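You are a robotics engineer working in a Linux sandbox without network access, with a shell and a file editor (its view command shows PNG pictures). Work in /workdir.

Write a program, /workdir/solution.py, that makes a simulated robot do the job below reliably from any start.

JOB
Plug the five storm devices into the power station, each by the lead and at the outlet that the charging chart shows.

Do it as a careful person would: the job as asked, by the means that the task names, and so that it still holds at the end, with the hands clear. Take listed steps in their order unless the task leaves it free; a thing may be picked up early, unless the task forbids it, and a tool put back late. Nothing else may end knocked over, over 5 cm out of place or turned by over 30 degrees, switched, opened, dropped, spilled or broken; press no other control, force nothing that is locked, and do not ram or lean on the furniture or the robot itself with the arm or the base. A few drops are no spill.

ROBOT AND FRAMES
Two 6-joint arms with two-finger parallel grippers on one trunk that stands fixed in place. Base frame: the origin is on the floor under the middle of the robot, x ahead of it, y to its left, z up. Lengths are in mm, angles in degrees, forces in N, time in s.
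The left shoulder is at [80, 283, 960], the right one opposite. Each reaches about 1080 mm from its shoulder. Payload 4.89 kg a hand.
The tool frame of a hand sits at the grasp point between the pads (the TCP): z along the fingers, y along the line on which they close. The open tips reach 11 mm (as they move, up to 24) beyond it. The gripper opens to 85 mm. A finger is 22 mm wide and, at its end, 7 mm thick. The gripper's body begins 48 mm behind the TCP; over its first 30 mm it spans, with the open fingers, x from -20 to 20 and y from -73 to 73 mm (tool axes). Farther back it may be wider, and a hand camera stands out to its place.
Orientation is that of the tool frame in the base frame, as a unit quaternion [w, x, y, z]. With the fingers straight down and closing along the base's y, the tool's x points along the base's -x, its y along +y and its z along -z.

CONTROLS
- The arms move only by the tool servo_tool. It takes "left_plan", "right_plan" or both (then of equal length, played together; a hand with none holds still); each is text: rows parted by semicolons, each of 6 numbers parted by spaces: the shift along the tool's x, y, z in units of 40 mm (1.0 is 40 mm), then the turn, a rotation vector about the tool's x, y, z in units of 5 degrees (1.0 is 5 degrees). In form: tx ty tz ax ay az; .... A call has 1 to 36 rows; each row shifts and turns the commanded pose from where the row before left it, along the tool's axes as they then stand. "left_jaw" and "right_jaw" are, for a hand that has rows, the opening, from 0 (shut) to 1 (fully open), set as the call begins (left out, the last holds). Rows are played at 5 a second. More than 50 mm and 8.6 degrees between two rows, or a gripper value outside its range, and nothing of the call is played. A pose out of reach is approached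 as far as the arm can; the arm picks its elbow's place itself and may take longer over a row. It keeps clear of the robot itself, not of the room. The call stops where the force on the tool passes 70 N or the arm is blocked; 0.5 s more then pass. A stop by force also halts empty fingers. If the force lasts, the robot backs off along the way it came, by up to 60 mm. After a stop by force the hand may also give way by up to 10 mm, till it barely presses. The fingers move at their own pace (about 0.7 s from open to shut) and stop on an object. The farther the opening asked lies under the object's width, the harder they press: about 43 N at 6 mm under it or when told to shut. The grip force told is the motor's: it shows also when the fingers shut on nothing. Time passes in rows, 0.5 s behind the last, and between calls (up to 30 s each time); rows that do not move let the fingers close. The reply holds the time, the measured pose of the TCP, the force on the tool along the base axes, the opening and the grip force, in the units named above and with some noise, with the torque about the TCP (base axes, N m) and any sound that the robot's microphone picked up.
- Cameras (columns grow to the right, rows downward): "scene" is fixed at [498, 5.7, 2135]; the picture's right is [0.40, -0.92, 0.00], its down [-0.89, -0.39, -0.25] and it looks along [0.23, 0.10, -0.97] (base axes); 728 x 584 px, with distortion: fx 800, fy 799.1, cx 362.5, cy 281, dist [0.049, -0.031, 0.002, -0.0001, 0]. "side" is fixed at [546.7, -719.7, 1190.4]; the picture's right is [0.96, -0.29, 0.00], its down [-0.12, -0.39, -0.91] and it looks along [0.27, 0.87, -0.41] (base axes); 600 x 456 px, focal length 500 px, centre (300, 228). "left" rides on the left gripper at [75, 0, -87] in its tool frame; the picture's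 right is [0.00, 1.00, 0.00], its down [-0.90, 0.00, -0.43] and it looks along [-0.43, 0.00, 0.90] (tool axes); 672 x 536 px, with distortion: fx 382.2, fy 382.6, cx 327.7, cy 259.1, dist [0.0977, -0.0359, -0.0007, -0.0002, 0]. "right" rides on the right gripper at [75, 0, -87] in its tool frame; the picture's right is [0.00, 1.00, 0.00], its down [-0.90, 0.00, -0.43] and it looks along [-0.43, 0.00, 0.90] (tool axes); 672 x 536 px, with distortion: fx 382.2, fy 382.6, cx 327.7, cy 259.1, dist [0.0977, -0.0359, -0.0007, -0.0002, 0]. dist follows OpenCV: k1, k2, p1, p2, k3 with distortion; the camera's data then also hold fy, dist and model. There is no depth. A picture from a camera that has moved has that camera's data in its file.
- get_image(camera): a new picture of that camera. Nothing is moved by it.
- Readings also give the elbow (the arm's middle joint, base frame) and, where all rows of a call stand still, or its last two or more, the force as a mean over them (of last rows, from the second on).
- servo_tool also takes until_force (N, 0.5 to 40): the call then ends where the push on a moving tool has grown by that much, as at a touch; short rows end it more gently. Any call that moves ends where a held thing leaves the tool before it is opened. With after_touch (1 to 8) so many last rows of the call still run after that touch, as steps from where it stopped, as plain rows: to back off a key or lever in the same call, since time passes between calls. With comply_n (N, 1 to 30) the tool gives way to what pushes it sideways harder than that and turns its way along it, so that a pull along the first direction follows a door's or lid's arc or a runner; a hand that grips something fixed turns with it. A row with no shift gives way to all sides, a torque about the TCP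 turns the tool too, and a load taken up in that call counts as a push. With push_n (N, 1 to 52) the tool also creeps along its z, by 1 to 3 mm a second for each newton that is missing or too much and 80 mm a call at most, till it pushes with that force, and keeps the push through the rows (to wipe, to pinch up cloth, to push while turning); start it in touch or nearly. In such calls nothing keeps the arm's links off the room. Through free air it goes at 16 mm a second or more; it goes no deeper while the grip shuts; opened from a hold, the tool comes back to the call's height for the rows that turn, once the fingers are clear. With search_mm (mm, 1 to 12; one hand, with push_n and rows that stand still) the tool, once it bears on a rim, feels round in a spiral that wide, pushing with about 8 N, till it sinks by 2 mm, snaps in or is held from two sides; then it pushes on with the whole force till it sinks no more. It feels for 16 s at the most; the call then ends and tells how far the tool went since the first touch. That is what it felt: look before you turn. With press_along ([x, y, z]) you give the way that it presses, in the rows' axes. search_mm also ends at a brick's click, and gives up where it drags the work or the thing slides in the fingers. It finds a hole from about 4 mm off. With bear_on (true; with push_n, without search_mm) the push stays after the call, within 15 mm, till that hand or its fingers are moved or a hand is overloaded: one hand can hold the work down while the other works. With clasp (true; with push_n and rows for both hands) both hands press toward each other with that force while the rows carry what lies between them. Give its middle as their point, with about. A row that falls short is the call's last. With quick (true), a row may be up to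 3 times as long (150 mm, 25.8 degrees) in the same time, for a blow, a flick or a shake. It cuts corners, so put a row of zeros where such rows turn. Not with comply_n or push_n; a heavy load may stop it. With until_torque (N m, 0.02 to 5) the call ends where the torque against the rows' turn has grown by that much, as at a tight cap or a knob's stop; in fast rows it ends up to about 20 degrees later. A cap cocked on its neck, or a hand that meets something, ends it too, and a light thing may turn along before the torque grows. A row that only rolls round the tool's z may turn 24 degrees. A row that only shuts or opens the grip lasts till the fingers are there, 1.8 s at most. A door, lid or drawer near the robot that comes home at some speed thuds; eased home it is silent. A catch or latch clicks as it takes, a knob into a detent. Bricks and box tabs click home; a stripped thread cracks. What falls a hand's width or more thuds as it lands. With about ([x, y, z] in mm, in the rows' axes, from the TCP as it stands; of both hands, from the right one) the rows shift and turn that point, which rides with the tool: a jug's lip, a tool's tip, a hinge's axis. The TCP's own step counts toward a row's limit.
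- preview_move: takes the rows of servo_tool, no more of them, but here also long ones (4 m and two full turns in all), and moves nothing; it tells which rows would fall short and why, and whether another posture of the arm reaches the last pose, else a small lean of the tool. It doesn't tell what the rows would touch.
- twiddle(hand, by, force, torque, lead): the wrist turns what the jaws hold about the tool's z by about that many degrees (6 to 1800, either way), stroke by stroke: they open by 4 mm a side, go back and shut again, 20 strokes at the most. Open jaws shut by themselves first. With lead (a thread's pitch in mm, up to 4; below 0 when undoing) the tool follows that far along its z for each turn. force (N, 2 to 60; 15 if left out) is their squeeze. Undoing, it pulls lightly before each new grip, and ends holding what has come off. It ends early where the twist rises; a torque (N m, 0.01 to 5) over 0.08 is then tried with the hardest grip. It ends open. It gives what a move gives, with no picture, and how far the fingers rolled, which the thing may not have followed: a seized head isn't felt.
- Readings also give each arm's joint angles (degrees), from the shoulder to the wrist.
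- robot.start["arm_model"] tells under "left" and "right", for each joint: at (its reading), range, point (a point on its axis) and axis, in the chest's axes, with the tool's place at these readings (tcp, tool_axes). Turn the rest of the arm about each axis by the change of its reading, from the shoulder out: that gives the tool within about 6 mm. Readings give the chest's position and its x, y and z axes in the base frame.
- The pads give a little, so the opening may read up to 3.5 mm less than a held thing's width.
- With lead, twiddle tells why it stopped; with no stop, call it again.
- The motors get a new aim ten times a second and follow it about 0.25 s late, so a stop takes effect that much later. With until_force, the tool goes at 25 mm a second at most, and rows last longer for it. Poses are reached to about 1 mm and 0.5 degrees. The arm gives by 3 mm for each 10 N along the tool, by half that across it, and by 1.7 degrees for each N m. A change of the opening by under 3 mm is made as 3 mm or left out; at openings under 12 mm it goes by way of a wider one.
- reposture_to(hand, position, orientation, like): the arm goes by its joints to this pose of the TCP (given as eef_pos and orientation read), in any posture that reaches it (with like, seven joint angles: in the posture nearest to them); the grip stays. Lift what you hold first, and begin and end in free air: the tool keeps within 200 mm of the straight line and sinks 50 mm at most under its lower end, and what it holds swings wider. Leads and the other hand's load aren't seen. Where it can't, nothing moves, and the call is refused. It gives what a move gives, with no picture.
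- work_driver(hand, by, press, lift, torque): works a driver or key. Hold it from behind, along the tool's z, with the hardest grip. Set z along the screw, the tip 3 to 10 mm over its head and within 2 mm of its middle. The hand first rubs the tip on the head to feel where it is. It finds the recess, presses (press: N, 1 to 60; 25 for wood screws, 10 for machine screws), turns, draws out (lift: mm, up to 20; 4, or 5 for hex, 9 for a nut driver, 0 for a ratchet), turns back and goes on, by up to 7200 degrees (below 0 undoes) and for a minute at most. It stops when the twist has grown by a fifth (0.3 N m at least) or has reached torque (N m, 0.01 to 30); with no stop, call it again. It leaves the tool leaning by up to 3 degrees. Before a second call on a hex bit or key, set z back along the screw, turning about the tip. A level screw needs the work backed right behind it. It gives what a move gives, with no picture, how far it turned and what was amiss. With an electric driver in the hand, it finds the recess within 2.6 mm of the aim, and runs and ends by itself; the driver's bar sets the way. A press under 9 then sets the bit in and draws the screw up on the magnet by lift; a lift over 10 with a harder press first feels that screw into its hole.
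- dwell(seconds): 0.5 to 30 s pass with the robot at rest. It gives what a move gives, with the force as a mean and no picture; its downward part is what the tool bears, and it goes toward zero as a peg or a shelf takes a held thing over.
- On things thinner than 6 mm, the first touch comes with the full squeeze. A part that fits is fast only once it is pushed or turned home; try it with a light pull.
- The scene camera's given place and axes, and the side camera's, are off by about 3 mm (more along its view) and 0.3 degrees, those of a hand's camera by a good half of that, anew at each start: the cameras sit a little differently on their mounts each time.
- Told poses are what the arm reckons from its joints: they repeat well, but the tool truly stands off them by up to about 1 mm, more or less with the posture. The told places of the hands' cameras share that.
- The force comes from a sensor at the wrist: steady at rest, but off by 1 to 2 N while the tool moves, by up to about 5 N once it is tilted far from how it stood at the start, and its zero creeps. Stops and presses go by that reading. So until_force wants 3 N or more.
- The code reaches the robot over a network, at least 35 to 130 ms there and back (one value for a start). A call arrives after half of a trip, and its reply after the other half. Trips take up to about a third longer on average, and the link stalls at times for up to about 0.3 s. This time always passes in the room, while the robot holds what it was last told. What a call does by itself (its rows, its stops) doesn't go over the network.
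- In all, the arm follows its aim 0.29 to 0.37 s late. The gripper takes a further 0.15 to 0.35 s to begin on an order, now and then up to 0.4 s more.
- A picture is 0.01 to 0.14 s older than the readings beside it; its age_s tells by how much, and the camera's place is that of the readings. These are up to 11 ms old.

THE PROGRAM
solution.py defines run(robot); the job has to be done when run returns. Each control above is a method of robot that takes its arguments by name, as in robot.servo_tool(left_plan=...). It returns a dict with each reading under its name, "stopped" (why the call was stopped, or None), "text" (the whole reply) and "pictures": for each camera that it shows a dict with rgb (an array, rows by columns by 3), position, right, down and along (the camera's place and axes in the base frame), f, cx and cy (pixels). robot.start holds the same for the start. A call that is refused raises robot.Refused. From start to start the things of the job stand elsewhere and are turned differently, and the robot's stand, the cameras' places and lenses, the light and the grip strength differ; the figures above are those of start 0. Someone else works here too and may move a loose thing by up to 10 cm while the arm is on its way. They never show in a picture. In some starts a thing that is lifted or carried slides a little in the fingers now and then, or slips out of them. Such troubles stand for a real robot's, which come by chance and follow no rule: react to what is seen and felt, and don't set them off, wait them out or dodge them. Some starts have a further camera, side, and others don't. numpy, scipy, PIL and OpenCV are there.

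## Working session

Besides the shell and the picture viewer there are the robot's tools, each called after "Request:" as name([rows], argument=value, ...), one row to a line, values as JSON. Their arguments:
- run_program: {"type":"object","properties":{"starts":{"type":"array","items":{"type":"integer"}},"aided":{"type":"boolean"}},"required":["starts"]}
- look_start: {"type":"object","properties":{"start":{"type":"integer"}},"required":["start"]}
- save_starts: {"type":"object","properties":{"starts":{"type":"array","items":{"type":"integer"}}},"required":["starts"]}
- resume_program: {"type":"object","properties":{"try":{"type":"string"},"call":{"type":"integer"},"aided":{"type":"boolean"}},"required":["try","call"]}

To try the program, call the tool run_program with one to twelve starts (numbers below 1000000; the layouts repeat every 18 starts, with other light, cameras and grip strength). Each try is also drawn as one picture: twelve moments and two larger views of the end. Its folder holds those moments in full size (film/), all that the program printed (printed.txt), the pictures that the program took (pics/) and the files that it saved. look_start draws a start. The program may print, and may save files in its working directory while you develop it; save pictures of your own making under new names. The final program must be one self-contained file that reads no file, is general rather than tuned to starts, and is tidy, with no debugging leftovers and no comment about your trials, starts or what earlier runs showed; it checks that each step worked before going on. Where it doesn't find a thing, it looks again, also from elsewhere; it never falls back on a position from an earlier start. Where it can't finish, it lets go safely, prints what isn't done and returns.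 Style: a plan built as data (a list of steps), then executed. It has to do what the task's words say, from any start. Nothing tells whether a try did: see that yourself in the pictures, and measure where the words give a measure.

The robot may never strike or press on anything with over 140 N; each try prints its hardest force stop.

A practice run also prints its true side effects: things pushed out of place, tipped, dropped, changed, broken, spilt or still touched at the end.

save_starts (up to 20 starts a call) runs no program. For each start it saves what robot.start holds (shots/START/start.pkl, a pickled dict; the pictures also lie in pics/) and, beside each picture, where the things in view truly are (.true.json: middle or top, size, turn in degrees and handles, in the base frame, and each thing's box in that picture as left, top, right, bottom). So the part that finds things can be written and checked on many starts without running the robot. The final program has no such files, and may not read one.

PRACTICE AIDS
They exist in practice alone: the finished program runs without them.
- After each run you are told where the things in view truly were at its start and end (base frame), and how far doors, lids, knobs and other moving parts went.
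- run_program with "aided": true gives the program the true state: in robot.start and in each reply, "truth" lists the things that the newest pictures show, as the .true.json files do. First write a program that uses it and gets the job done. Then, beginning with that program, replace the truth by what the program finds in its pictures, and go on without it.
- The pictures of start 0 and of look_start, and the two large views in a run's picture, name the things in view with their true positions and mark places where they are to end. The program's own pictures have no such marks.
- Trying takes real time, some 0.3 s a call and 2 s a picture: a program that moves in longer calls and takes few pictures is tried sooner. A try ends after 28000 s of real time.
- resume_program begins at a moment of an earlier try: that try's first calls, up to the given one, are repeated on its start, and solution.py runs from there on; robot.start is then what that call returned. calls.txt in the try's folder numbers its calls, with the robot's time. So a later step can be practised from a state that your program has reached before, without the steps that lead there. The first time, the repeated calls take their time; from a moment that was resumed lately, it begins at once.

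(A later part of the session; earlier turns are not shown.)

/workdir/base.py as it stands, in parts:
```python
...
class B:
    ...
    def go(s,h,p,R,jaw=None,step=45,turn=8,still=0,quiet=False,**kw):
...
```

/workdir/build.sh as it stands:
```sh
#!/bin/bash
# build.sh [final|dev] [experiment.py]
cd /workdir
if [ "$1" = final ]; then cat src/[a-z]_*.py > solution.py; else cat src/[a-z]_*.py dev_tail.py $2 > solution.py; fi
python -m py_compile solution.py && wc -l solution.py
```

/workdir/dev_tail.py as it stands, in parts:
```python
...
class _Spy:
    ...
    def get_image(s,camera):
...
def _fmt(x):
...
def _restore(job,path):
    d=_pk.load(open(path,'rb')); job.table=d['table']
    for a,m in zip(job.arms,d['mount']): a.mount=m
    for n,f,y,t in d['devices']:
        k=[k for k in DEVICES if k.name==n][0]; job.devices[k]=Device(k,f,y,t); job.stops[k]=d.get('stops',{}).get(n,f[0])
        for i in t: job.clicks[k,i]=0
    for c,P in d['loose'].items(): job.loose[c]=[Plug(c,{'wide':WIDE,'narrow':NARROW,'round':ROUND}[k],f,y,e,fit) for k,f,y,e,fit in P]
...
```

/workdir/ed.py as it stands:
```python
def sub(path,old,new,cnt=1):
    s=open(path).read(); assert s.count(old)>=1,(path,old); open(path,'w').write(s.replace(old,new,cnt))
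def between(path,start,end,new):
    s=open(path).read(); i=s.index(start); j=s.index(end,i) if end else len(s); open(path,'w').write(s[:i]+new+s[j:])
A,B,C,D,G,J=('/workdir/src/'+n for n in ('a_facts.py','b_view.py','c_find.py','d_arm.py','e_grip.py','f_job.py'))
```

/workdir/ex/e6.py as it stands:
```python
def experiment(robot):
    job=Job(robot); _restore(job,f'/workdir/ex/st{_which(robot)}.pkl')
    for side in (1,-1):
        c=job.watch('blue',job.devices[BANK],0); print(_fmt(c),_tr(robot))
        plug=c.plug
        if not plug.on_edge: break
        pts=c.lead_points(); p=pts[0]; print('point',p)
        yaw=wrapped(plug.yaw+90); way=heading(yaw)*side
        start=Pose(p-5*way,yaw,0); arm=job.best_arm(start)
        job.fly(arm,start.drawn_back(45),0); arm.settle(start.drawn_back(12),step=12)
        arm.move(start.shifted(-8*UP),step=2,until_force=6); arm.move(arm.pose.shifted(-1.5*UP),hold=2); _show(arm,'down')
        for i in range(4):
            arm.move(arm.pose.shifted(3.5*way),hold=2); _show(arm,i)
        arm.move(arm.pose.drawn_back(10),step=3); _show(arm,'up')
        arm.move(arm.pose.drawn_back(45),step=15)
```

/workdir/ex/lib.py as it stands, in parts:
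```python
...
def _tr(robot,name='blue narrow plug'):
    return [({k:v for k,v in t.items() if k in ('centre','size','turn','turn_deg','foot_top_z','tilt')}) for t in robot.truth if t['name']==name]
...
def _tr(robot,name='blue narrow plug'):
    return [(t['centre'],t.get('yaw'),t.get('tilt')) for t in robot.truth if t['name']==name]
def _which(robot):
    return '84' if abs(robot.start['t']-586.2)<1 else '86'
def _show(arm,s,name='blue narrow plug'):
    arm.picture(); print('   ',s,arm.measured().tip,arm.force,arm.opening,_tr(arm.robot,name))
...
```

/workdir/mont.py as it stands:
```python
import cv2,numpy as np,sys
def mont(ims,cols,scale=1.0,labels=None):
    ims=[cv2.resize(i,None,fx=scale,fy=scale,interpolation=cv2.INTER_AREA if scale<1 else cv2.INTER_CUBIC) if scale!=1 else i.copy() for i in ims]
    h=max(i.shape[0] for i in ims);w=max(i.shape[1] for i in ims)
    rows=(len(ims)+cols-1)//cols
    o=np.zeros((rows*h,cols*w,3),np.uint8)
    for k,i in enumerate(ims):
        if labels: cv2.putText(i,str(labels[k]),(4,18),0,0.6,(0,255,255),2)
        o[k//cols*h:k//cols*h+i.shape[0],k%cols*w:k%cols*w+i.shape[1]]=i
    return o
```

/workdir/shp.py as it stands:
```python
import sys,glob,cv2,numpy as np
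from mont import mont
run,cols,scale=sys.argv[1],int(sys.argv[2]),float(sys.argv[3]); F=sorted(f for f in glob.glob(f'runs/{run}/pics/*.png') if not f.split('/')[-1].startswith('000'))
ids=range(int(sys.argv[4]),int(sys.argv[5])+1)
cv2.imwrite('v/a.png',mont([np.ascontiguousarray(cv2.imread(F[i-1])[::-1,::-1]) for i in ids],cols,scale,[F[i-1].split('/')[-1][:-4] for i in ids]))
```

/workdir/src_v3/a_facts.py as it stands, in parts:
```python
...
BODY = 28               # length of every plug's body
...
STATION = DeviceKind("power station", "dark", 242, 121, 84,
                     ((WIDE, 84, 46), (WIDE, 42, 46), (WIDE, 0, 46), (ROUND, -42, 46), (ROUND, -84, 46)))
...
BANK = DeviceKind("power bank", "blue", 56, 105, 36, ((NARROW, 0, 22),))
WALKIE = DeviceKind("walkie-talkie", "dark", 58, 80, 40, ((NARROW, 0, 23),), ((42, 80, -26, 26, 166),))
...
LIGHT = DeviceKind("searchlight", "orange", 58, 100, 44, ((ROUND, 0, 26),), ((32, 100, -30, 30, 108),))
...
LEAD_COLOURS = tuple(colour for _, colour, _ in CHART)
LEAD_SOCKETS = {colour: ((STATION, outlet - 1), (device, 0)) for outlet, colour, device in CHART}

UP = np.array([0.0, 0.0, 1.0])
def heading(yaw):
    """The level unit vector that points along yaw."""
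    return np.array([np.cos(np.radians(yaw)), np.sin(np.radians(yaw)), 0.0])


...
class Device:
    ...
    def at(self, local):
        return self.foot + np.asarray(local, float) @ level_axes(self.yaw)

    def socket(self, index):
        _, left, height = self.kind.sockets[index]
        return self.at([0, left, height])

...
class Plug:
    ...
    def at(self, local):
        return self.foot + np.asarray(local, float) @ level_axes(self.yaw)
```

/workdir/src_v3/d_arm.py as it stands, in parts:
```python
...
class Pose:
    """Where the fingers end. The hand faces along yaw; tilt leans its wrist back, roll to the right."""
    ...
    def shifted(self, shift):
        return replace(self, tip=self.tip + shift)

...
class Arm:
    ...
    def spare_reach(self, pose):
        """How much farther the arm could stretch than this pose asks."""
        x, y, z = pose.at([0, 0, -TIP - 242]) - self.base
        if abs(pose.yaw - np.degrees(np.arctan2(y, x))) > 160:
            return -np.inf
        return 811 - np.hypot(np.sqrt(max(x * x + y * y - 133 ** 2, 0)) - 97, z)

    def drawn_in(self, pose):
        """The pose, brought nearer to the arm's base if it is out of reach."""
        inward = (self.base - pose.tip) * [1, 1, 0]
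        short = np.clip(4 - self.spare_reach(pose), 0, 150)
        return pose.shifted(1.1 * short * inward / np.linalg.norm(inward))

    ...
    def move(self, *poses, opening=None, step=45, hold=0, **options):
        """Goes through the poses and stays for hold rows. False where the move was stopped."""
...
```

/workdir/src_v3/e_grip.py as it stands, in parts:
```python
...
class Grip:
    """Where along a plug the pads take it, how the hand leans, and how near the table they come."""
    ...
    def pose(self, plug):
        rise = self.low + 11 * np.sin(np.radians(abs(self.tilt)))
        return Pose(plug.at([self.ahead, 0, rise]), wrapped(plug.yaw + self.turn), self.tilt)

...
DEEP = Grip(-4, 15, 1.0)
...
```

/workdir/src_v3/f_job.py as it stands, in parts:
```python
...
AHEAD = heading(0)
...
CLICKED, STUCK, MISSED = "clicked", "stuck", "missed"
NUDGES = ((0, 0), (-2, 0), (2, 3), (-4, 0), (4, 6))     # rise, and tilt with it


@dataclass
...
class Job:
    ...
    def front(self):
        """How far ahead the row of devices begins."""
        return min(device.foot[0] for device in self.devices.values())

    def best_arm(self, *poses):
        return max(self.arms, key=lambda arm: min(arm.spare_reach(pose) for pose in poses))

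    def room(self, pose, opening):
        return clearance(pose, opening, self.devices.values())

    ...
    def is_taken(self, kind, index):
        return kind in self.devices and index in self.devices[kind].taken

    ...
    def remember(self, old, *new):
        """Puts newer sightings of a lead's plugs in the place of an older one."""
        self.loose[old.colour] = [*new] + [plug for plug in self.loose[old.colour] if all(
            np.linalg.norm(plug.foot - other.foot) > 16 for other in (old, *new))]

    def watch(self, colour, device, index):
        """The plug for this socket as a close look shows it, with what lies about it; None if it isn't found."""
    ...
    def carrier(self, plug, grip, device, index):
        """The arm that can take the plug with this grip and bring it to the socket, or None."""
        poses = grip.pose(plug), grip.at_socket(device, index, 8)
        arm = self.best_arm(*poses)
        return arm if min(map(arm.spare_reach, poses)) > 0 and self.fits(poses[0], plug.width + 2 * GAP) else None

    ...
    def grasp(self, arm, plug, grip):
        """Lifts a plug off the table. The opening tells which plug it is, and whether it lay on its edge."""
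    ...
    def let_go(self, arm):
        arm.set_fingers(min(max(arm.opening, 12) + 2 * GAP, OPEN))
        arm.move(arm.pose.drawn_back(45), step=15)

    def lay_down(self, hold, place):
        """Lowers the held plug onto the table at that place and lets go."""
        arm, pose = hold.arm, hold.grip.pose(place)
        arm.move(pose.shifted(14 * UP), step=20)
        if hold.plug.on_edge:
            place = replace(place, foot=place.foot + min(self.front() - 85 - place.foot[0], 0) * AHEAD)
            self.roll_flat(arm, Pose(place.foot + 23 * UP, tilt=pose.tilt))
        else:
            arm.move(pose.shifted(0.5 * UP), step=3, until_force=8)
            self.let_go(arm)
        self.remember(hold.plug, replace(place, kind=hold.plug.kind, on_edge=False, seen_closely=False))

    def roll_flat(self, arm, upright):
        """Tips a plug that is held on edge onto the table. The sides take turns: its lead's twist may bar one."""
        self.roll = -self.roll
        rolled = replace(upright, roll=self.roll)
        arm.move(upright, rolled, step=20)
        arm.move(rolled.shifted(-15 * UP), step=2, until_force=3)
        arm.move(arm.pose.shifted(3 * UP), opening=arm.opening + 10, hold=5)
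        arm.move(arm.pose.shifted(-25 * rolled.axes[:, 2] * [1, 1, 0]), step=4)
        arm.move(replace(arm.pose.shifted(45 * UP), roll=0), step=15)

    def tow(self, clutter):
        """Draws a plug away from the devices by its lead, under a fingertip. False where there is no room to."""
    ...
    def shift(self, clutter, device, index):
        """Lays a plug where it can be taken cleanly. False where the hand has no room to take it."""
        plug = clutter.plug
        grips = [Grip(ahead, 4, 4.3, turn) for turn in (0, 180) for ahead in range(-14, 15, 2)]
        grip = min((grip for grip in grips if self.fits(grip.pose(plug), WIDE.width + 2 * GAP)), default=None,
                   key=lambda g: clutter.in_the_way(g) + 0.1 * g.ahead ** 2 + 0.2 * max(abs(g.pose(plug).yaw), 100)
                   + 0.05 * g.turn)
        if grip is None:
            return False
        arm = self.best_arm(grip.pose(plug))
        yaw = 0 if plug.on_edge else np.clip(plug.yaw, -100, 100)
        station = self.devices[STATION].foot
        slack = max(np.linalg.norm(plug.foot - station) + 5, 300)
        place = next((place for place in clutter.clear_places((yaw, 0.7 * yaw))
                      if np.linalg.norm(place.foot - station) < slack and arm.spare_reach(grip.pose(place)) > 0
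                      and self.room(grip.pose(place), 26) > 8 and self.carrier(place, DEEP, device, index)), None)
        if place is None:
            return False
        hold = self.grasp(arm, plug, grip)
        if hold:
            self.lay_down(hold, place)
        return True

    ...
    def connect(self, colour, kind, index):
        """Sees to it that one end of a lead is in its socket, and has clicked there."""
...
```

```bash
cd /workdir; cat > ex/e7.py <<'E'
def experiment(robot):
    job=Job(robot); _restore(job,f'/workdir/ex/st{_which(robot)}.pkl')
    st=job.devices[STATION]; tail=st.socket(1)-38*AHEAD; tail[2]=job.table
    for side in (1,-1):
        c=job.watch('blue',job.devices[BANK],0); print(_fmt(c),_tr(robot))
        plug=c.plug
        if not plug.on_edge: break
        grip=Grip(0,4,4.3); arm=job.best_arm(grip.pose(plug)); hold=job.grasp(arm,plug,grip)
        if side==1:
            far=replace(plug,foot=tail+495*heading(-108),yaw=-108); print(far.foot)
            arm.move(grip.pose(far).shifted(14*UP),step=12,hold=2); _show(arm,'far')
            job.look_ahead if 0 else None
            robot.get_image(camera='scene')
        place=replace(plug,foot=np.array([770,-290,job.table]),yaw=0)
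        job.roll=-45*side
        job.lay_down(hold,place); _show(arm,'laid')
    c=job.watch('blue',job.devices[BANK],0); print(_fmt(c),_tr(robot))
E
./build.sh dev "ex/lib.py ex/e7.py"
```

```text
1473 solution.py
```

Request:
resume_program(try="040_start84", call=314, aided=true)

```text
start 84: the program ran to its end; ended at 662 s after 41 calls; force stops 0; side effects: none; picture: runs/045_start84/film.png
truly, at the start (base frame, mm): red lead middle [773.0, 125.0, 742.0]; red wide plug middle [772.0, -116.0, 745.0], turned 180.0 degrees; red narrow plug middle [775.0, 365.0, 745.0], turned 0.0 degrees; blue lead middle [802.0, -64.0, 743.0]; blue wide plug middle [819.0, 206.0, 745.0], turned -4.0 degrees; blue narrow plug middle [781.0, -333.0, 745.0], turned 175.0 degrees; green lead middle [802.0, -110.0, 742.0]; green wide plug middle [764.0, 189.0, 748.0], turned 10.0 degrees; green narrow plug middle [834.0, -408.0, 745.0], turned -173.0 degrees; white lead middle [678.0, 56.0, 742.0]; white round plug middle [650.0, -244.0, 746.0], turned 176.0 degrees; white round plug middle [708.0, 356.0, 746.0], turned -6.0 degrees; orange lead middle [637.0, -174.0, 742.0]; orange round plug middle [626.0, 48.0, 746.0], turned 3.0 degrees; orange round plug middle [653.0, -395.0, 746.0], turned -175.0 degrees; battery fan middle [891.0, 335.0, 821.0], turned -84.0 degrees
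truly, at the end (base frame, mm): red lead middle [744.0, 145.0, 752.0]; red wide plug middle [856.0, 71.0, 786.0], turned -89.0 degrees; red narrow plug middle [775.0, 352.0, 745.0], turned -13.0 degrees; blue lead middle [719.0, -114.0, 749.0]; blue wide plug middle [856.0, 29.0, 786.0], turned -90.0 degrees; blue narrow plug middle [770.0, -294.0, 745.0], turned -100.0 degrees; green lead middle [785.0, -127.0, 750.0]; green wide plug middle [856.0, -12.0, 786.0], turned -91.0 degrees; green narrow plug middle [835.0, -398.0, 745.0], turned -174.0 degrees; white lead middle [688.0, 70.0, 749.0]; white round plug middle [857.0, -55.0, 786.0], turned -90.0 degrees; white round plug middle [705.0, 332.0, 746.0], turned -8.0 degrees; orange lead middle [688.0, -187.0, 753.0]; orange round plug middle [857.0, -97.0, 786.0], turned -90.0 degrees; orange round plug middle [649.0, -374.0, 746.0], turned -166.0 degrees; walkie-talkie middle [911.0, -390.0, 823.0], turned -89.0 degrees
<blue narrow EDGE [ 774.3 -287. ] -101 fit 0.86> c0/0/0/0 [([773.0, -286.0, 747.0], 169.0, 90, [740.0, 754.0])]
[ 679.6 -441.2  740.7]
    far [ 679.6 -440.1  759. ] [0.2 0.6 0.1] 10.1 [([679.0, -440.0, 760.0], 158.0, 90, [753.0, 767.0])]
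    laid [ 768.5 -307.2  797.2] [-0.8  0.5 -0.2] 19.9 [([771.0, -290.0, 747.0], -89.0, 90, [740.0, 754.0])]
<blue narrow EDGE [ 774.6 -290. ] -4 fit 0.73> c0/0/0/0 [([771.0, -290.0, 747.0], -89.0, 90, [740.0, 754.0])]
    laid [ 768.2 -272.8  797.4] [-0.4  0.6 -0.4] 19.9 [([770.0, -294.0, 745.0], -100.0, 90, [740.0, 750.0])]
<blue narrow [ 772.9 -293.4] -10 fit 0.79> c0/0/0/0 [([770.0, -294.0, 745.0], -100.0, 90, [740.0, 750.0])]
connected  {'grasp': '11'} t 661.6 pics 7 wall 110
```

Request:
resume_program(try="040_start86", call=329, aided=true)

```text
start 86: the program ran to its end; ended at 675 s after 42 calls; force stops 0; side effects: none; picture: runs/046_start86/film.png
truly, at the start (base frame, mm): red lead middle [740.0, 91.0, 743.0]; red wide plug middle [801.0, -143.0, 746.0], turned -161.0 degrees; red narrow plug middle [692.0, 327.0, 745.0], turned 11.0 degrees; blue lead middle [823.0, -29.0, 742.0]; blue wide plug middle [819.0, 243.0, 745.0], turned 1.0 degrees; blue narrow plug middle [828.0, -299.0, 745.0], turned -179.0 degrees; green lead middle [771.0, -173.0, 742.0]; green wide plug middle [762.0, 122.0, 745.0], turned 12.0 degrees; green narrow plug middle [776.0, -470.0, 745.0], turned -178.0 degrees; white lead middle [692.0, 96.0, 742.0]; white round plug middle [724.0, -203.0, 746.0], turned -175.0 degrees; white round plug middle [672.0, 396.0, 746.0], turned 5.0 degrees; orange lead middle [739.0, -90.0, 743.0]; orange round plug middle [699.0, 127.0, 746.0], turned 13.0 degrees; orange round plug middle [790.0, -304.0, 746.0], turned -171.0 degrees
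truly, at the end (base frame, mm): red lead middle [726.0, 102.0, 751.0]; red wide plug middle [856.0, 63.0, 786.0], turned -88.0 degrees; red narrow plug middle [694.0, 307.0, 745.0], turned 1.0 degrees; blue lead middle [744.0, -135.0, 750.0]; blue wide plug middle [856.0, 22.0, 786.0], turned -91.0 degrees; blue narrow plug middle [773.0, -283.0, 747.0], turned -95.0 degrees; green lead middle [759.0, -192.0, 748.0]; green wide plug middle [856.0, -20.0, 786.0], turned -91.0 degrees; green narrow plug middle [778.0, -480.0, 745.0], turned -175.0 degrees; white lead middle [684.0, 82.0, 749.0]; white round plug middle [857.0, -62.0, 786.0], turned -89.0 degrees; white round plug middle [671.0, 360.0, 746.0], turned -8.0 degrees; orange lead middle [741.0, -166.0, 752.0]; orange round plug middle [857.0, -104.0, 786.0], turned -91.0 degrees; orange round plug middle [803.0, -332.0, 747.0], turned -131.0 degrees; walkie-talkie middle [911.0, -365.0, 823.0], turned -90.0 degrees
<blue narrow EDGE [ 818.1 -283. ] -92 fit 0.84> c0/0/0/0 [([818.0, -284.0, 747.0], -5.0, 90, [740.0, 754.0])]
[ 674.7 -449.2  740.7]
    far [ 674.7 -448.4  759.9] [-0.4  0.2 -0.1] 9.9 [([674.0, -449.0, 761.0], -161.0, 90, [754.0, 768.0])]
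    laid [ 767.8 -306.7  799.7] [-0.4 -0.5 -0.4] 19.8 [([765.0, -305.0, 752.0], 29.0, 98, [741.0, 763.0])]
<blue narrow EDGE [ 766.9 -304.2] -13 fit 0.84> c0/9/128/30 [([765.0, -305.0, 752.0], 29.0, 98, [741.0, 763.0])]
    laid [ 767.9 -272.4  797.1] [-0.4 -0.4 -0.5] 19.8 [([773.0, -283.0, 747.0], -95.0, 85, [739.0, 755.0])]
<blue narrow [ 774.5 -281.1] -4 fit 0.86> c0/3/96/24 [([773.0, -283.0, 747.0], -95.0, 85, [739.0, 755.0])]
connected  {'grasp': '11'} t 674.8 pics 7 wall 182
```

```bash
cd /workdir; ls runs/040_start86/pics/*.png | wc -l; ls runs/040_start86/pics/*.png | tail -36 | xargs -n1 basename | tr '\n' ' '; cat runs/040_start86/printed.txt; python shp.py 040_start86 4 0.5 69 84
```

```text
100
527_left.png 541_left.png 544_right.png 547_right.png 558_right.png 574_right.png 577_left.png 581_left.png 583_left.png 596_left.png 614_left.png 618_right.png 621_right.png 623_right.png 634_right.png 652_right.png 655_left.png 657_left.png 660_right.png 662_right.png 664_right.png 666_right.png 669_right.png 677_right.png 695_right.png 713_right.png 730_right.png 747_right.png 767_right.png 786_left.png 789_right.png 792_left.png 795_right.png 797_right.png 799_right.png 802_right.png Not done: plug the blue lead into the power bank.
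```

View /workdir/v/a.png

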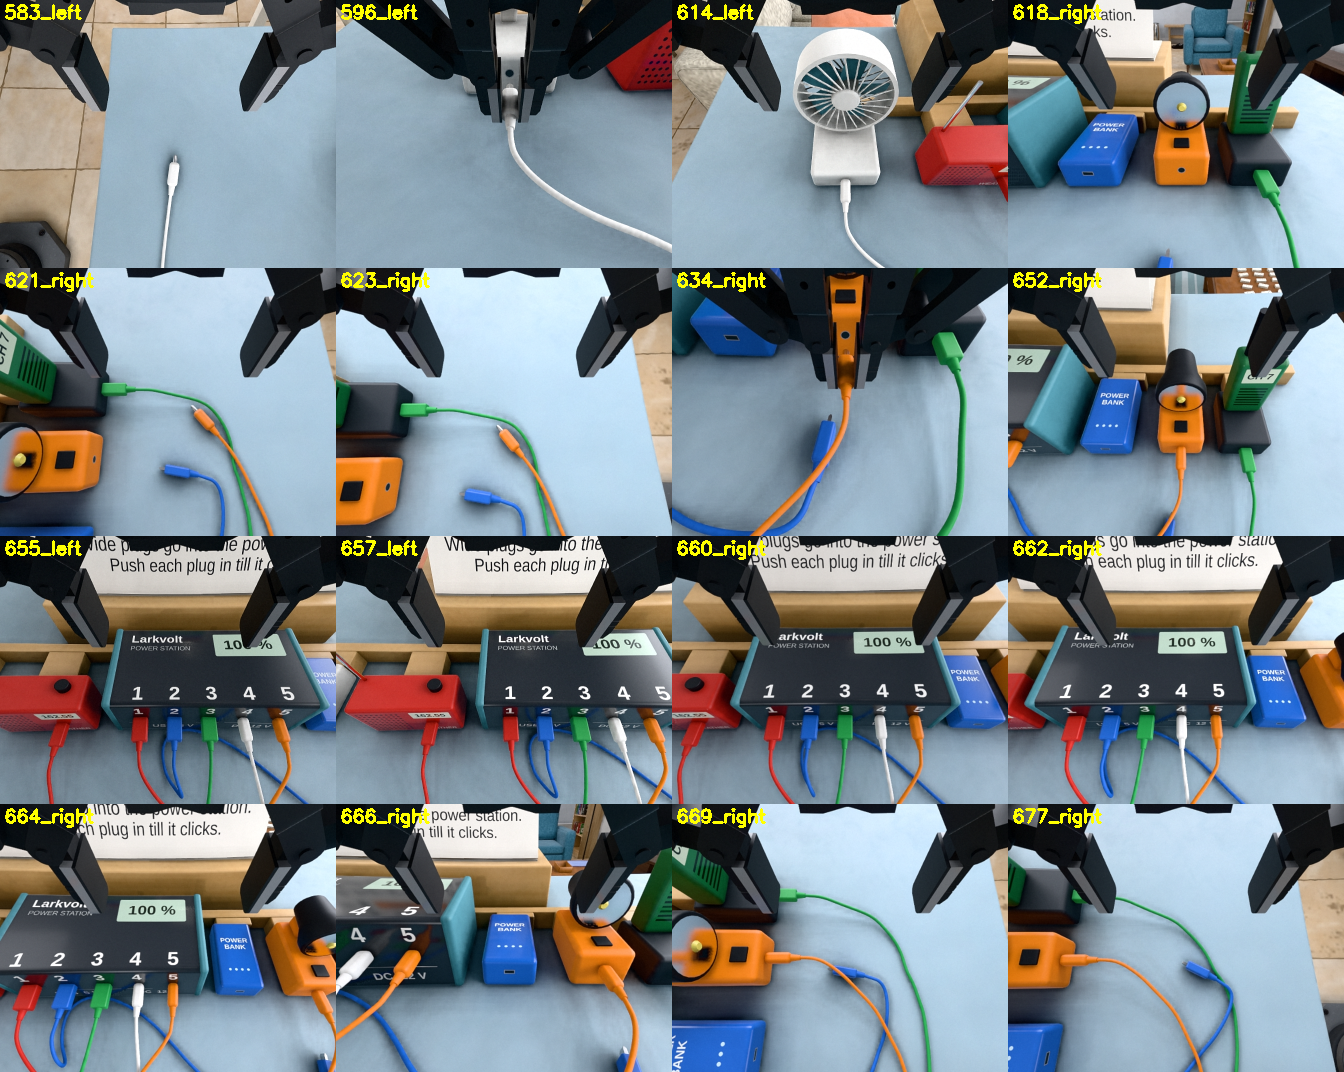

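```bash
cd /workdir; python shp.py 040_start86 4 0.5 85 96
```

```text
(no output)
```

View /workdir/v/a.png

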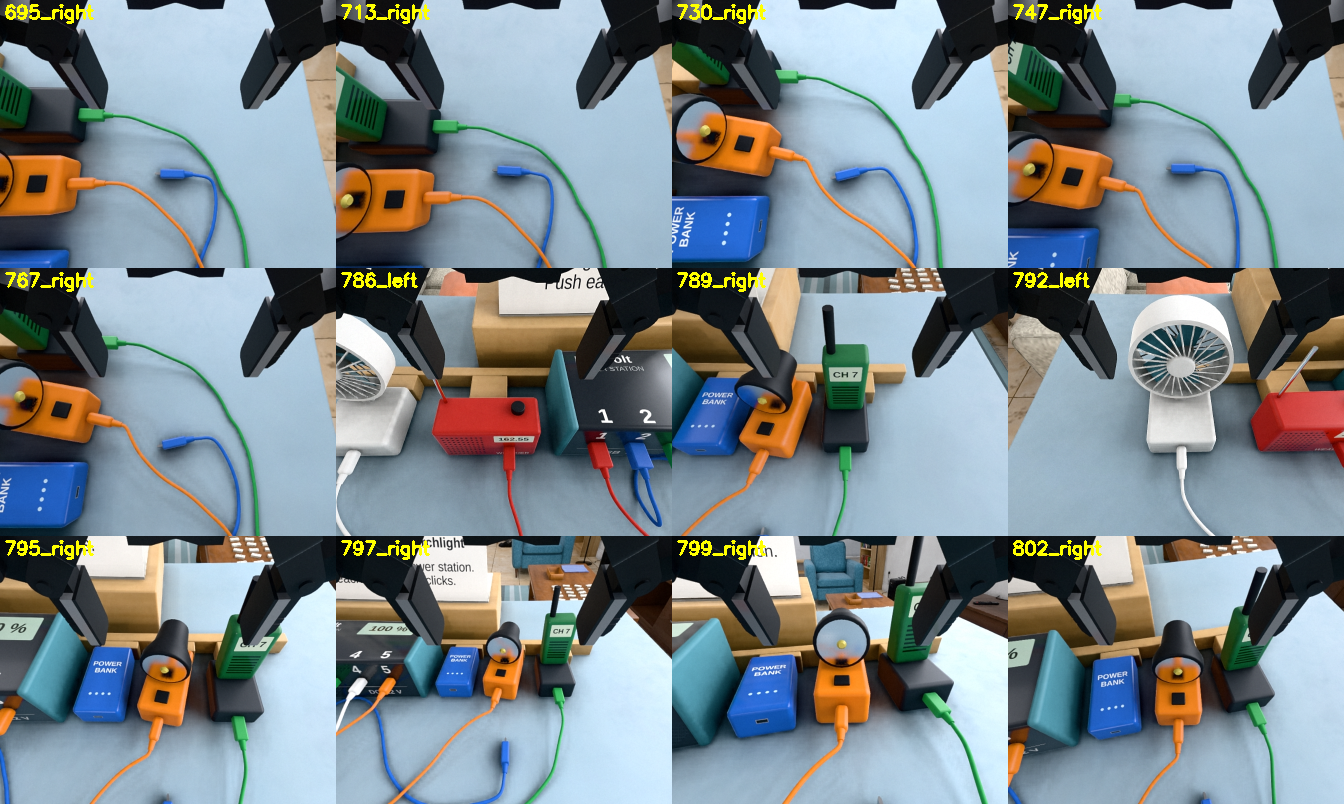

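```bash
cd /workdir; python - <<'E'
from ed import *
sub(A,'''LEAD_SOCKETS =''','''LEAD_LENGTHS = {"red": 482, "blue": 542, "green": 602, "white": 604, "orange": 444}     # from plug to plug
LEAD_SOCKETS =''')
sub(J,'''NUDGES = ((0, 0), (-2, 0), (2, 3), (-4, 0), (4, 6))     # rise, and tilt with it
''','''NUDGES = ((0, 0), (-2, 0), (2, 3), (-4, 0), (4, 6))     # rise, and tilt with it
ROLL_ROOM = 110                                         # between the devices and a hand that rolls a plug flat
''')
between(J,'    def lay_down(self','    def roll_flat','''    def lay_down(self, hold, place):
        """Lowers the held plug onto the table at that place and lets go."""
        arm, pose = hold.arm, hold.grip.pose(place)
        if hold.plug.on_edge:
            place = replace(place, foot=place.foot + min(self.front() - ROLL_ROOM - place.foot[0], 0) * AHEAD)
            self.straighten(hold)
            self.roll_flat(arm, Pose(place.foot + 23 * UP, tilt=pose.tilt))
        else:
            arm.move(pose.shifted(14 * UP), step=20)
            arm.move(pose.shifted(0.5 * UP), step=3, until_force=8)
            self.let_go(arm)
        self.remember(hold.plug, replace(place, kind=hold.plug.kind, on_edge=False, seen_closely=False))

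    def straighten(self, hold):
        """Draws a lead that hangs from the station out to nearly its length: a curl in it twists its plug."""
        colour, yaw = hold.plug.colour, 108 * hold.arm.sign
        (_, outlet), _ = LEAD_SOCKETS[colour]
        if self.is_taken(STATION, outlet):
            root = self.devices[STATION].at([-BODY - 10, STATION.sockets[outlet][1], 0])
            far = replace(hold.plug, foot=root + (LEAD_LENGTHS[colour] - 55) * heading(yaw), yaw=yaw)
            hold.arm.move(hold.arm.drawn_in(hold.grip.pose(far).shifted(14 * UP)), step=5, until_force=4)

''')
sub(J,'''        yaw = 0 if plug.on_edge else np.clip(plug.yaw, -100, 100)
''','''        yaw, limit = (0, self.front() - ROLL_ROOM) if plug.on_edge else (np.clip(plug.yaw, -100, 100), np.inf)
''')
sub(J,'''                      if np.linalg.norm(place.foot - station) < slack and arm.spare_reach(grip.pose(place)) > 0
                      and self.room(grip.pose(place), 26) > 8 and self.carrier(place, DEEP, device, index)), None)
''','''                      if place.foot[0] < limit and np.linalg.norm(place.foot - station) < slack
                      and arm.spare_reach(grip.pose(place)) > 0 and self.room(grip.pose(place), 26) > 8
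                      and self.carrier(place, DEEP, device, index)), None)
''')
E
cat > ex/e8.py <<'E'
def experiment(robot):
    job=Job(robot); _restore(job,f'/workdir/ex/st{_which(robot)}.pkl')
    for colour,kind in (('blue',BANK),('green',WALKIE),('orange',LIGHT)): print(job.connect(colour,kind,0))
E
./build.sh dev "ex/lib.py ex/e8.py"
```

```text
1472 solution.py
```

Request:
resume_program(try="040_start84", call=314)

```text
start 84: the program ran to its end; ended at 791 s after 120 calls; force stops 0; side effects: none; picture: runs/047_start84/film.png
truly, at the start (base frame, mm): red lead middle [773.0, 125.0, 742.0]; red wide plug middle [772.0, -116.0, 745.0], turned 180.0 degrees; red narrow plug middle [775.0, 365.0, 745.0], turned 0.0 degrees; blue lead middle [802.0, -64.0, 743.0]; blue wide plug middle [819.0, 206.0, 745.0], turned -4.0 degrees; blue narrow plug middle [781.0, -333.0, 745.0], turned 175.0 degrees; green lead middle [802.0, -110.0, 742.0]; green wide plug middle [764.0, 189.0, 748.0], turned 10.0 degrees; green narrow plug middle [834.0, -408.0, 745.0], turned -173.0 degrees; white lead middle [678.0, 56.0, 742.0]; white round plug middle [650.0, -244.0, 746.0], turned 176.0 degrees; white round plug middle [708.0, 356.0, 746.0], turned -6.0 degrees; orange lead middle [637.0, -174.0, 742.0]; orange round plug middle [626.0, 48.0, 746.0], turned 3.0 degrees; orange round plug middle [653.0, -395.0, 746.0], turned -175.0 degrees; battery fan middle [891.0, 335.0, 821.0], turned -84.0 degrees
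truly, at the end (base frame, mm): red lead middle [747.0, 142.0, 752.0]; red wide plug middle [856.0, 71.0, 786.0], turned -89.0 degrees; red narrow plug middle [775.0, 351.0, 745.0], turned -16.0 degrees; blue lead middle [739.0, -102.0, 751.0]; blue wide plug middle [856.0, 29.0, 786.0], turned -90.0 degrees; blue narrow plug middle [854.0, -196.0, 762.0], turned -86.0 degrees; green lead middle [764.0, -153.0, 753.0]; green wide plug middle [856.0, -12.0, 786.0], turned -91.0 degrees; green narrow plug middle [855.0, -389.0, 763.0], turned -91.0 degrees; white lead middle [688.0, 70.0, 749.0]; white round plug middle [857.0, -55.0, 786.0], turned -90.0 degrees; white round plug middle [705.0, 332.0, 746.0], turned -8.0 degrees; orange lead middle [747.0, -193.0, 758.0]; orange round plug middle [857.0, -97.0, 786.0], turned -90.0 degrees; orange round plug middle [857.0, -294.0, 766.0], turned -90.0 degrees; searchlight middle [921.0, -294.0, 794.0], turned -90.0 degrees
True
True
True
connected 111 {'shift': '1', 'grasp': '1111', 'push': '111'} t 790.9 pics 13 wall 344
```

Request:
resume_program(try="040_start86", call=329)

```text
start 86: the program ran to its end; ended at 1000 s after 193 calls; force stops 0; side effects: none; picture: runs/048_start86/film.png
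truly, at the start (base frame, mm): red lead middle [740.0, 91.0, 743.0]; red wide plug middle [801.0, -143.0, 746.0], turned -161.0 degrees; red narrow plug middle [692.0, 327.0, 745.0], turned 11.0 degrees; blue lead middle [823.0, -29.0, 742.0]; blue wide plug middle [819.0, 243.0, 745.0], turned 1.0 degrees; blue narrow plug middle [828.0, -299.0, 745.0], turned -179.0 degrees; green lead middle [771.0, -173.0, 742.0]; green wide plug middle [762.0, 122.0, 745.0], turned 12.0 degrees; green narrow plug middle [776.0, -470.0, 745.0], turned -178.0 degrees; white lead middle [692.0, 96.0, 742.0]; white round plug middle [724.0, -203.0, 746.0], turned -175.0 degrees; white round plug middle [672.0, 396.0, 746.0], turned 5.0 degrees; orange lead middle [739.0, -90.0, 743.0]; orange round plug middle [699.0, 127.0, 746.0], turned 13.0 degrees; orange round plug middle [790.0, -304.0, 746.0], turned -171.0 degrees
truly, at the end (base frame, mm): red lead middle [723.0, 106.0, 751.0]; red wide plug middle [856.0, 63.0, 786.0], turned -88.0 degrees; red narrow plug middle [694.0, 311.0, 745.0], turned 2.0 degrees; blue lead middle [725.0, -102.0, 751.0]; blue wide plug middle [856.0, 22.0, 786.0], turned -91.0 degrees; blue narrow plug middle [676.0, -238.0, 747.0], turned -82.0 degrees; green lead middle [741.0, -172.0, 751.0]; green wide plug middle [856.0, -20.0, 786.0], turned -92.0 degrees; green narrow plug middle [855.0, -365.0, 763.0], turned -90.0 degrees; white lead middle [684.0, 82.0, 749.0]; white round plug middle [857.0, -62.0, 786.0], turned -89.0 degrees; white round plug middle [671.0, 360.0, 746.0], turned -8.0 degrees; orange lead middle [756.0, -164.0, 758.0]; orange round plug middle [857.0, -104.0, 786.0], turned -91.0 degrees; orange round plug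 middle [857.0, -286.0, 766.0], turned -90.0 degrees; searchlight middle [921.0, -286.0, 794.0], turned -90.0 degrees
False
True
True
connected 011 {'shift': '1111111', 'grasp': '111111111', 'push': '11'} t 1000.2 pics 16 wall 704
```

```bash
cd /workdir; ls runs | tail -3; for r in $(ls runs | grep -E '^04[78]_'); do echo $r; python lg.py $r; done
```

```text
046_start86
047_start84
048_start86
047_start84
== blue power bank 0 #0 t 586.2
 watch -> <blue narrow EDGE [774.2 -287.2] -100 f0.85> c0/0/0/0 [#7 p2]
 grasp right grip(0,4,4.3,0) -> 10.1 [#14 p2]
 shift -> True [#20 p2]
 watch -> <blue narrow [750.6 -282.4] -9 f0.80> c0/0/0/0 [#23 p3]
 grasp right grip(-4,15,1.0,0.0) -> 14.0 [#32 p3]
 bring -> [#35 p4]
 847.8(-4,1,1) 848.5(-7,0,2) 848.9(-10,-1,3) 850.5(-13,-0,3) 852.6(-10,1,1)* 853.5(-16,-0,3)
 press_home -> clicked [#45 p4]
== green walkie-talkie 0 #51 t 680.4
 watch -> <green narrow [836.2 -400.9] -85 f0.88> c0/0/0/0 [#56 p7]
 grasp right grip(-4,15,1.0,0.0) -> 14.0 [#67 p7]
 bring -> [#69 p8]
 844.9(-3,0,3) 846.1(-5,1,2) 847.1(-12,3,2) 847.5(-13,3,3) 848.1(-17,4,4) 851.9(-13,3,2)* 851.9(-24,3,4)
 press_home -> clicked [#78 p8]
== orange searchlight 0 #84 t 733.5
 watch -> <orange round [650.6 -373.8] -76 f0.88> c0/0/0/0 [#89 p11]
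 grasp right grip(-4,15,1.0,0.0) -> 11.9 [#97 p11]
 bring -> [#100 p12]
 844.3(-2,0,0) 845.3(-5,1,1) 846.3(-8,0,2) 847.5(-12,1,2) 848.1(-17,0,4) 848.7(-20,-1,4) 851.6(-16,1,2) 852.8(-19,2,2)* 852.9(-29,-0,4)
 press_home -> clicked [#114 p12]

048_start86
== blue power bank 0 #0 t 598.9
 watch -> <blue narrow EDGE [818. -283.3] -93 f0.84> c0/0/0/0 [#6 p2]
 grasp right grip(0,4,4.3,0) -> 9.9 [#14 p2]
 shift -> True [#21 p2]
 watch -> <blue narrow EDGE [738.1 -292.2] -11 f0.75> c0/0/0/0 [#24 p3]
 grasp right grip(0,4,4.3,0) -> 9.9 [#34 p3]
 shift -> True [#40 p3]
 watch -> <blue narrow EDGE [715.8 -253.5] -7 f0.77> c0/0/0/0 [#43 p4]
 grasp right grip(0,4,4.3,0) -> 9.9 [#51 p4]
 shift -> True [#58 p4]
 watch -> <blue narrow EDGE [736.4 -297.8] -12 f0.76> c0/0/0/0 [#61 p5]
 grasp right grip(0,4,4.3,0) -> 9.9 [#69 p5]
 shift -> True [#75 p5]
 watch -> <blue narrow EDGE [713.2 -259.7] -9 f0.76> c0/0/0/0 [#78 p6]
 grasp right grip(0,4,4.3,0) -> 9.9 [#87 p6]
 shift -> True [#94 p6]
 watch -> <blue narrow EDGE [677. -229.4] -19 f0.79> c0/0/0/0 [#97 p7]
 grasp right grip(0,4,4.3,0) -> 9.9 [#105 p7]
 shift -> True [#112 p7]
 watch -> <blue narrow EDGE [694.2 -264. ] -14 f0.76> c0/0/0/0 [#115 p8]
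 grasp right grip(0,4,4.3,0) -> 9.9 [#123 p8]
 shift -> True [#129 p8]
 connect -> False [#129 p8]
== green walkie-talkie 0 #129 t 900.3
 watch -> <green narrow [775.4 -454. ] -87 f0.87> c0/0/0/0 [#135 p10]
 grasp right grip(-4,15,1.0,0.0) -> 14.1 [#143 p10]
 bring -> [#145 p11]
 846.1(-4,0,-0) 846.9(-8,1,0) 848.2(-8,0,1) 848.9(-11,1,2) 852.2(-10,0,1)* 852.1(-19,0,1)
 press_home -> clicked [#154 p11]
== orange searchlight 0 #160 t 949.0
 watch -> <orange round [774.7 -313.3] -37 f0.87> c0/4/4/4 [#165 p14]
 grasp right grip(-4,15,1.0,0.0) -> 12.2 [#173 p14]
 bring -> [#175 p15]
 843.2(-3,0,-0) 844.4(-5,1,0) 845.4(-8,0,2) 846.3(-11,0,2) 847.1(-14,0,2) 847.9(-18,-0,2) 850.4(-16,0,1) 852.0(-18,0,1)* 851.9(-29,-0,3)
 press_home -> clicked [#187 p15]
```

```bash
cd /workdir; ls runs/048_start86/film; python - <<'E'
import cv2,glob,numpy as np
from mont import mont
F=sorted(glob.glob('runs/048_start86/film/*'))
ims=[cv2.resize(cv2.imread(f)[90:350,170:470],None,fx=1.5,fy=1.5,interpolation=cv2.INTER_CUBIC) for f in F]
cv2.imwrite('v/a.png',mont(ims,4,0.8,[f.split('/')[-1] for f in F]))
E
grep -n touch runs/048_start86/log.txt | head -20
```

```text
00_599s.png
01_632s.png
02_666s.png
03_701s.png
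04_741s.png
05_781s.png
06_781s.png
07_825s.png
08_869s.png
09_916s.png
10_964s.png
11_1000s.png
6:     touch False [ 677.9 -442.7  760.1] [-0.4  0.2 -0.1]
7:     touch False [ 738.1 -283.5  748.5] [-1.6  0.5  2.4]
13:     touch False [ 676.5 -441.8  760.3] [-0.3  0.3 -0.3]
14:     touch False [ 713.3 -252.4  749.3] [ 0.9 -1.4 -0.6]
20:     touch False [ 677.6 -442.3  760.2] [-0.7  0.4 -0.1]
21:     touch False [ 735.7 -288.2  748.9] [-1.4  0.7  2.5]
27:     touch False [ 677.4 -442.3  760.3] [-0.4  0.7 -0.2]
28:     touch False [ 711.8 -258.7  749.6] [ 0.2 -1.1 -0.7]
34:     touch False [ 677.1 -441.8  760.5] [-0.7  0.7 -0.6]
35:     touch False [ 678.7 -218.8  749.2] [-1.4  1.   2.5]
41:     touch False [ 677.6 -441.3  760.3] [-0.6  0.8 -0.3]
42:     touch False [ 691.9 -264.2  750.1] [ 0.1 -1.   0.4]
48:     touch False [ 677.8 -441.4  758.8] [-0.7  1.  -0.4]
49:     touch False [ 679.5 -223.6  749.1] [-1.7  1.2  2.5]
```

View /workdir/v/a.png

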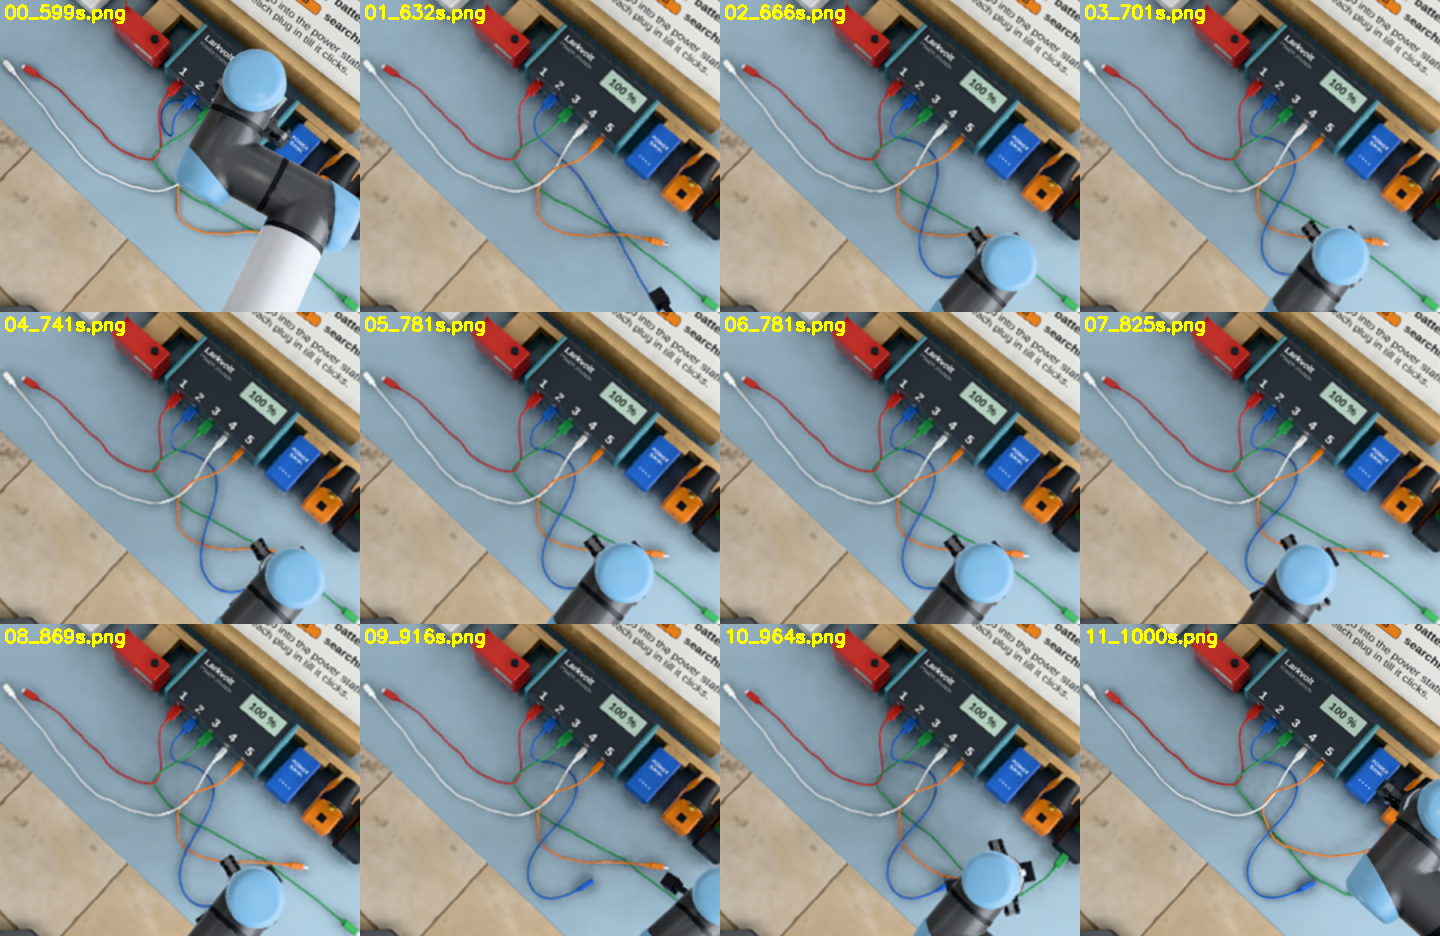

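```bash
cd /workdir; cat > ex/e9.py <<'E'
def experiment(robot):
    job=Job(robot); _restore(job,f'/workdir/ex/st{_which(robot)}.pkl')
    root=job.devices[STATION].at([-38,42,0])
    for side in (1,-1,1,-1):
        c=job.watch('blue',job.devices[BANK],0); print(_fmt(c),_tr(robot))
        plug=c.plug
        if not plug.on_edge: return
        grip=Grip(0,4,4.3); arm=job.best_arm(grip.pose(plug)); hold=job.grasp(arm,plug,grip)
        place=replace(plug,foot=root+(542-118)*heading(-105),yaw=0); print(side,place.foot)
        job.roll=-45*side
        job.roll_flat(arm, Pose(place.foot + 23 * UP, tilt=4)); _show(arm,'laid'); robot.get_image(camera='scene')
        job.remember(plug,place)
    c=job.watch('blue',job.devices[BANK],0); print(_fmt(c),_tr(robot))
E
./build.sh dev "ex/lib.py ex/e9.py"
```

```text
1482 solution.py
```

Request:
resume_program(try="040_start86", call=329, aided=true)

```text
start 86: the program ran to its end; ended at 728 s after 74 calls; force stops 0; side effects: none; picture: runs/049_start86/film.png
truly, at the start (base frame, mm): red lead middle [740.0, 91.0, 743.0]; red wide plug middle [801.0, -143.0, 746.0], turned -161.0 degrees; red narrow plug middle [692.0, 327.0, 745.0], turned 11.0 degrees; blue lead middle [823.0, -29.0, 742.0]; blue wide plug middle [819.0, 243.0, 745.0], turned 1.0 degrees; blue narrow plug middle [828.0, -299.0, 745.0], turned -179.0 degrees; green lead middle [771.0, -173.0, 742.0]; green wide plug middle [762.0, 122.0, 745.0], turned 12.0 degrees; green narrow plug middle [776.0, -470.0, 745.0], turned -178.0 degrees; white lead middle [692.0, 96.0, 742.0]; white round plug middle [724.0, -203.0, 746.0], turned -175.0 degrees; white round plug middle [672.0, 396.0, 746.0], turned 5.0 degrees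; orange lead middle [739.0, -90.0, 743.0]; orange round plug middle [699.0, 127.0, 746.0], turned 13.0 degrees; orange round plug middle [790.0, -304.0, 746.0], turned -171.0 degrees
truly, at the end (base frame, mm): red lead middle [727.0, 112.0, 751.0]; red wide plug middle [856.0, 63.0, 786.0], turned -88.0 degrees; red narrow plug middle [694.0, 318.0, 745.0], turned 11.0 degrees; blue lead middle [731.0, -171.0, 751.0]; blue wide plug middle [856.0, 22.0, 786.0], turned -90.0 degrees; blue narrow plug middle [716.0, -392.0, 747.0], turned -103.0 degrees; green lead middle [755.0, -172.0, 748.0]; green wide plug middle [856.0, -20.0, 786.0], turned -91.0 degrees; green narrow plug middle [775.0, -454.0, 745.0], turned -177.0 degrees; white lead middle [683.0, 82.0, 749.0]; white round plug middle [857.0, -62.0, 786.0], turned -89.0 degrees; white round plug middle [671.0, 360.0, 746.0], turned -8.0 degrees; orange lead middle [736.0, -152.0, 752.0]; orange round plug middle [857.0, -104.0, 786.0], turned -91.0 degrees; orange round plug middle [795.0, -311.0, 746.0], turned -146.0 degrees; walkie-talkie middle [911.0, -365.0, 823.0], turned -90.0 degrees
<blue narrow EDGE [ 817.9 -283. ] -93 fit 0.83> c0/0/0/0 [([818.0, -284.0, 747.0], -5.0, 90, [740.0, 754.0])]
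1 [ 717.9 -388.3  740.7]
    laid [ 716.  -406.3  797.5] [-0.4 -0.7 -0.5] 19.8 [([719.0, -388.0, 747.0], 92.0, 90, [740.0, 754.0])]
<blue narrow EDGE [ 720.9 -386.7] -21 fit 0.76> c0/0/0/0 [([719.0, -388.0, 747.0], 92.0, 90, [740.0, 754.0])]
-1 [ 717.9 -388.3  740.7]
    laid [ 716.  -370.2  796.6] [-0.3 -0.2 -0.2] 19.8 [([716.0, -393.0, 747.0], -109.0, 90, [740.0, 754.0])]
<blue narrow EDGE [ 717.6 -391.5] -20 fit 0.75> c0/0/0/0 [([716.0, -393.0, 747.0], -109.0, 90, [740.0, 754.0])]
1 [ 717.9 -388.3  740.7]
    laid [ 716.3 -405.6  796.6] [-0.3  0.  -0.4] 19.8 [([719.0, -389.0, 747.0], 112.0, 90, [740.0, 754.0])]
<blue narrow EDGE [ 720.2 -387.5] -13 fit 0.75> c0/0/0/0 [([719.0, -389.0, 747.0], 112.0, 90, [740.0, 754.0])]
-1 [ 717.9 -388.3  740.7]
    laid [ 715.8 -370.6  796.9] [-0.6  0.  -1. ] 19.8 [([716.0, -392.0, 747.0], -103.0, 90, [740.0, 754.0])]
<blue narrow EDGE [ 717.4 -391. ] -15 fit 0.74> c0/0/0/0 [([716.0, -392.0, 747.0], -103.0, 90, [740.0, 754.0])]
connected  {'grasp': '1111'} t 727.7 pics 13 wall 176
```

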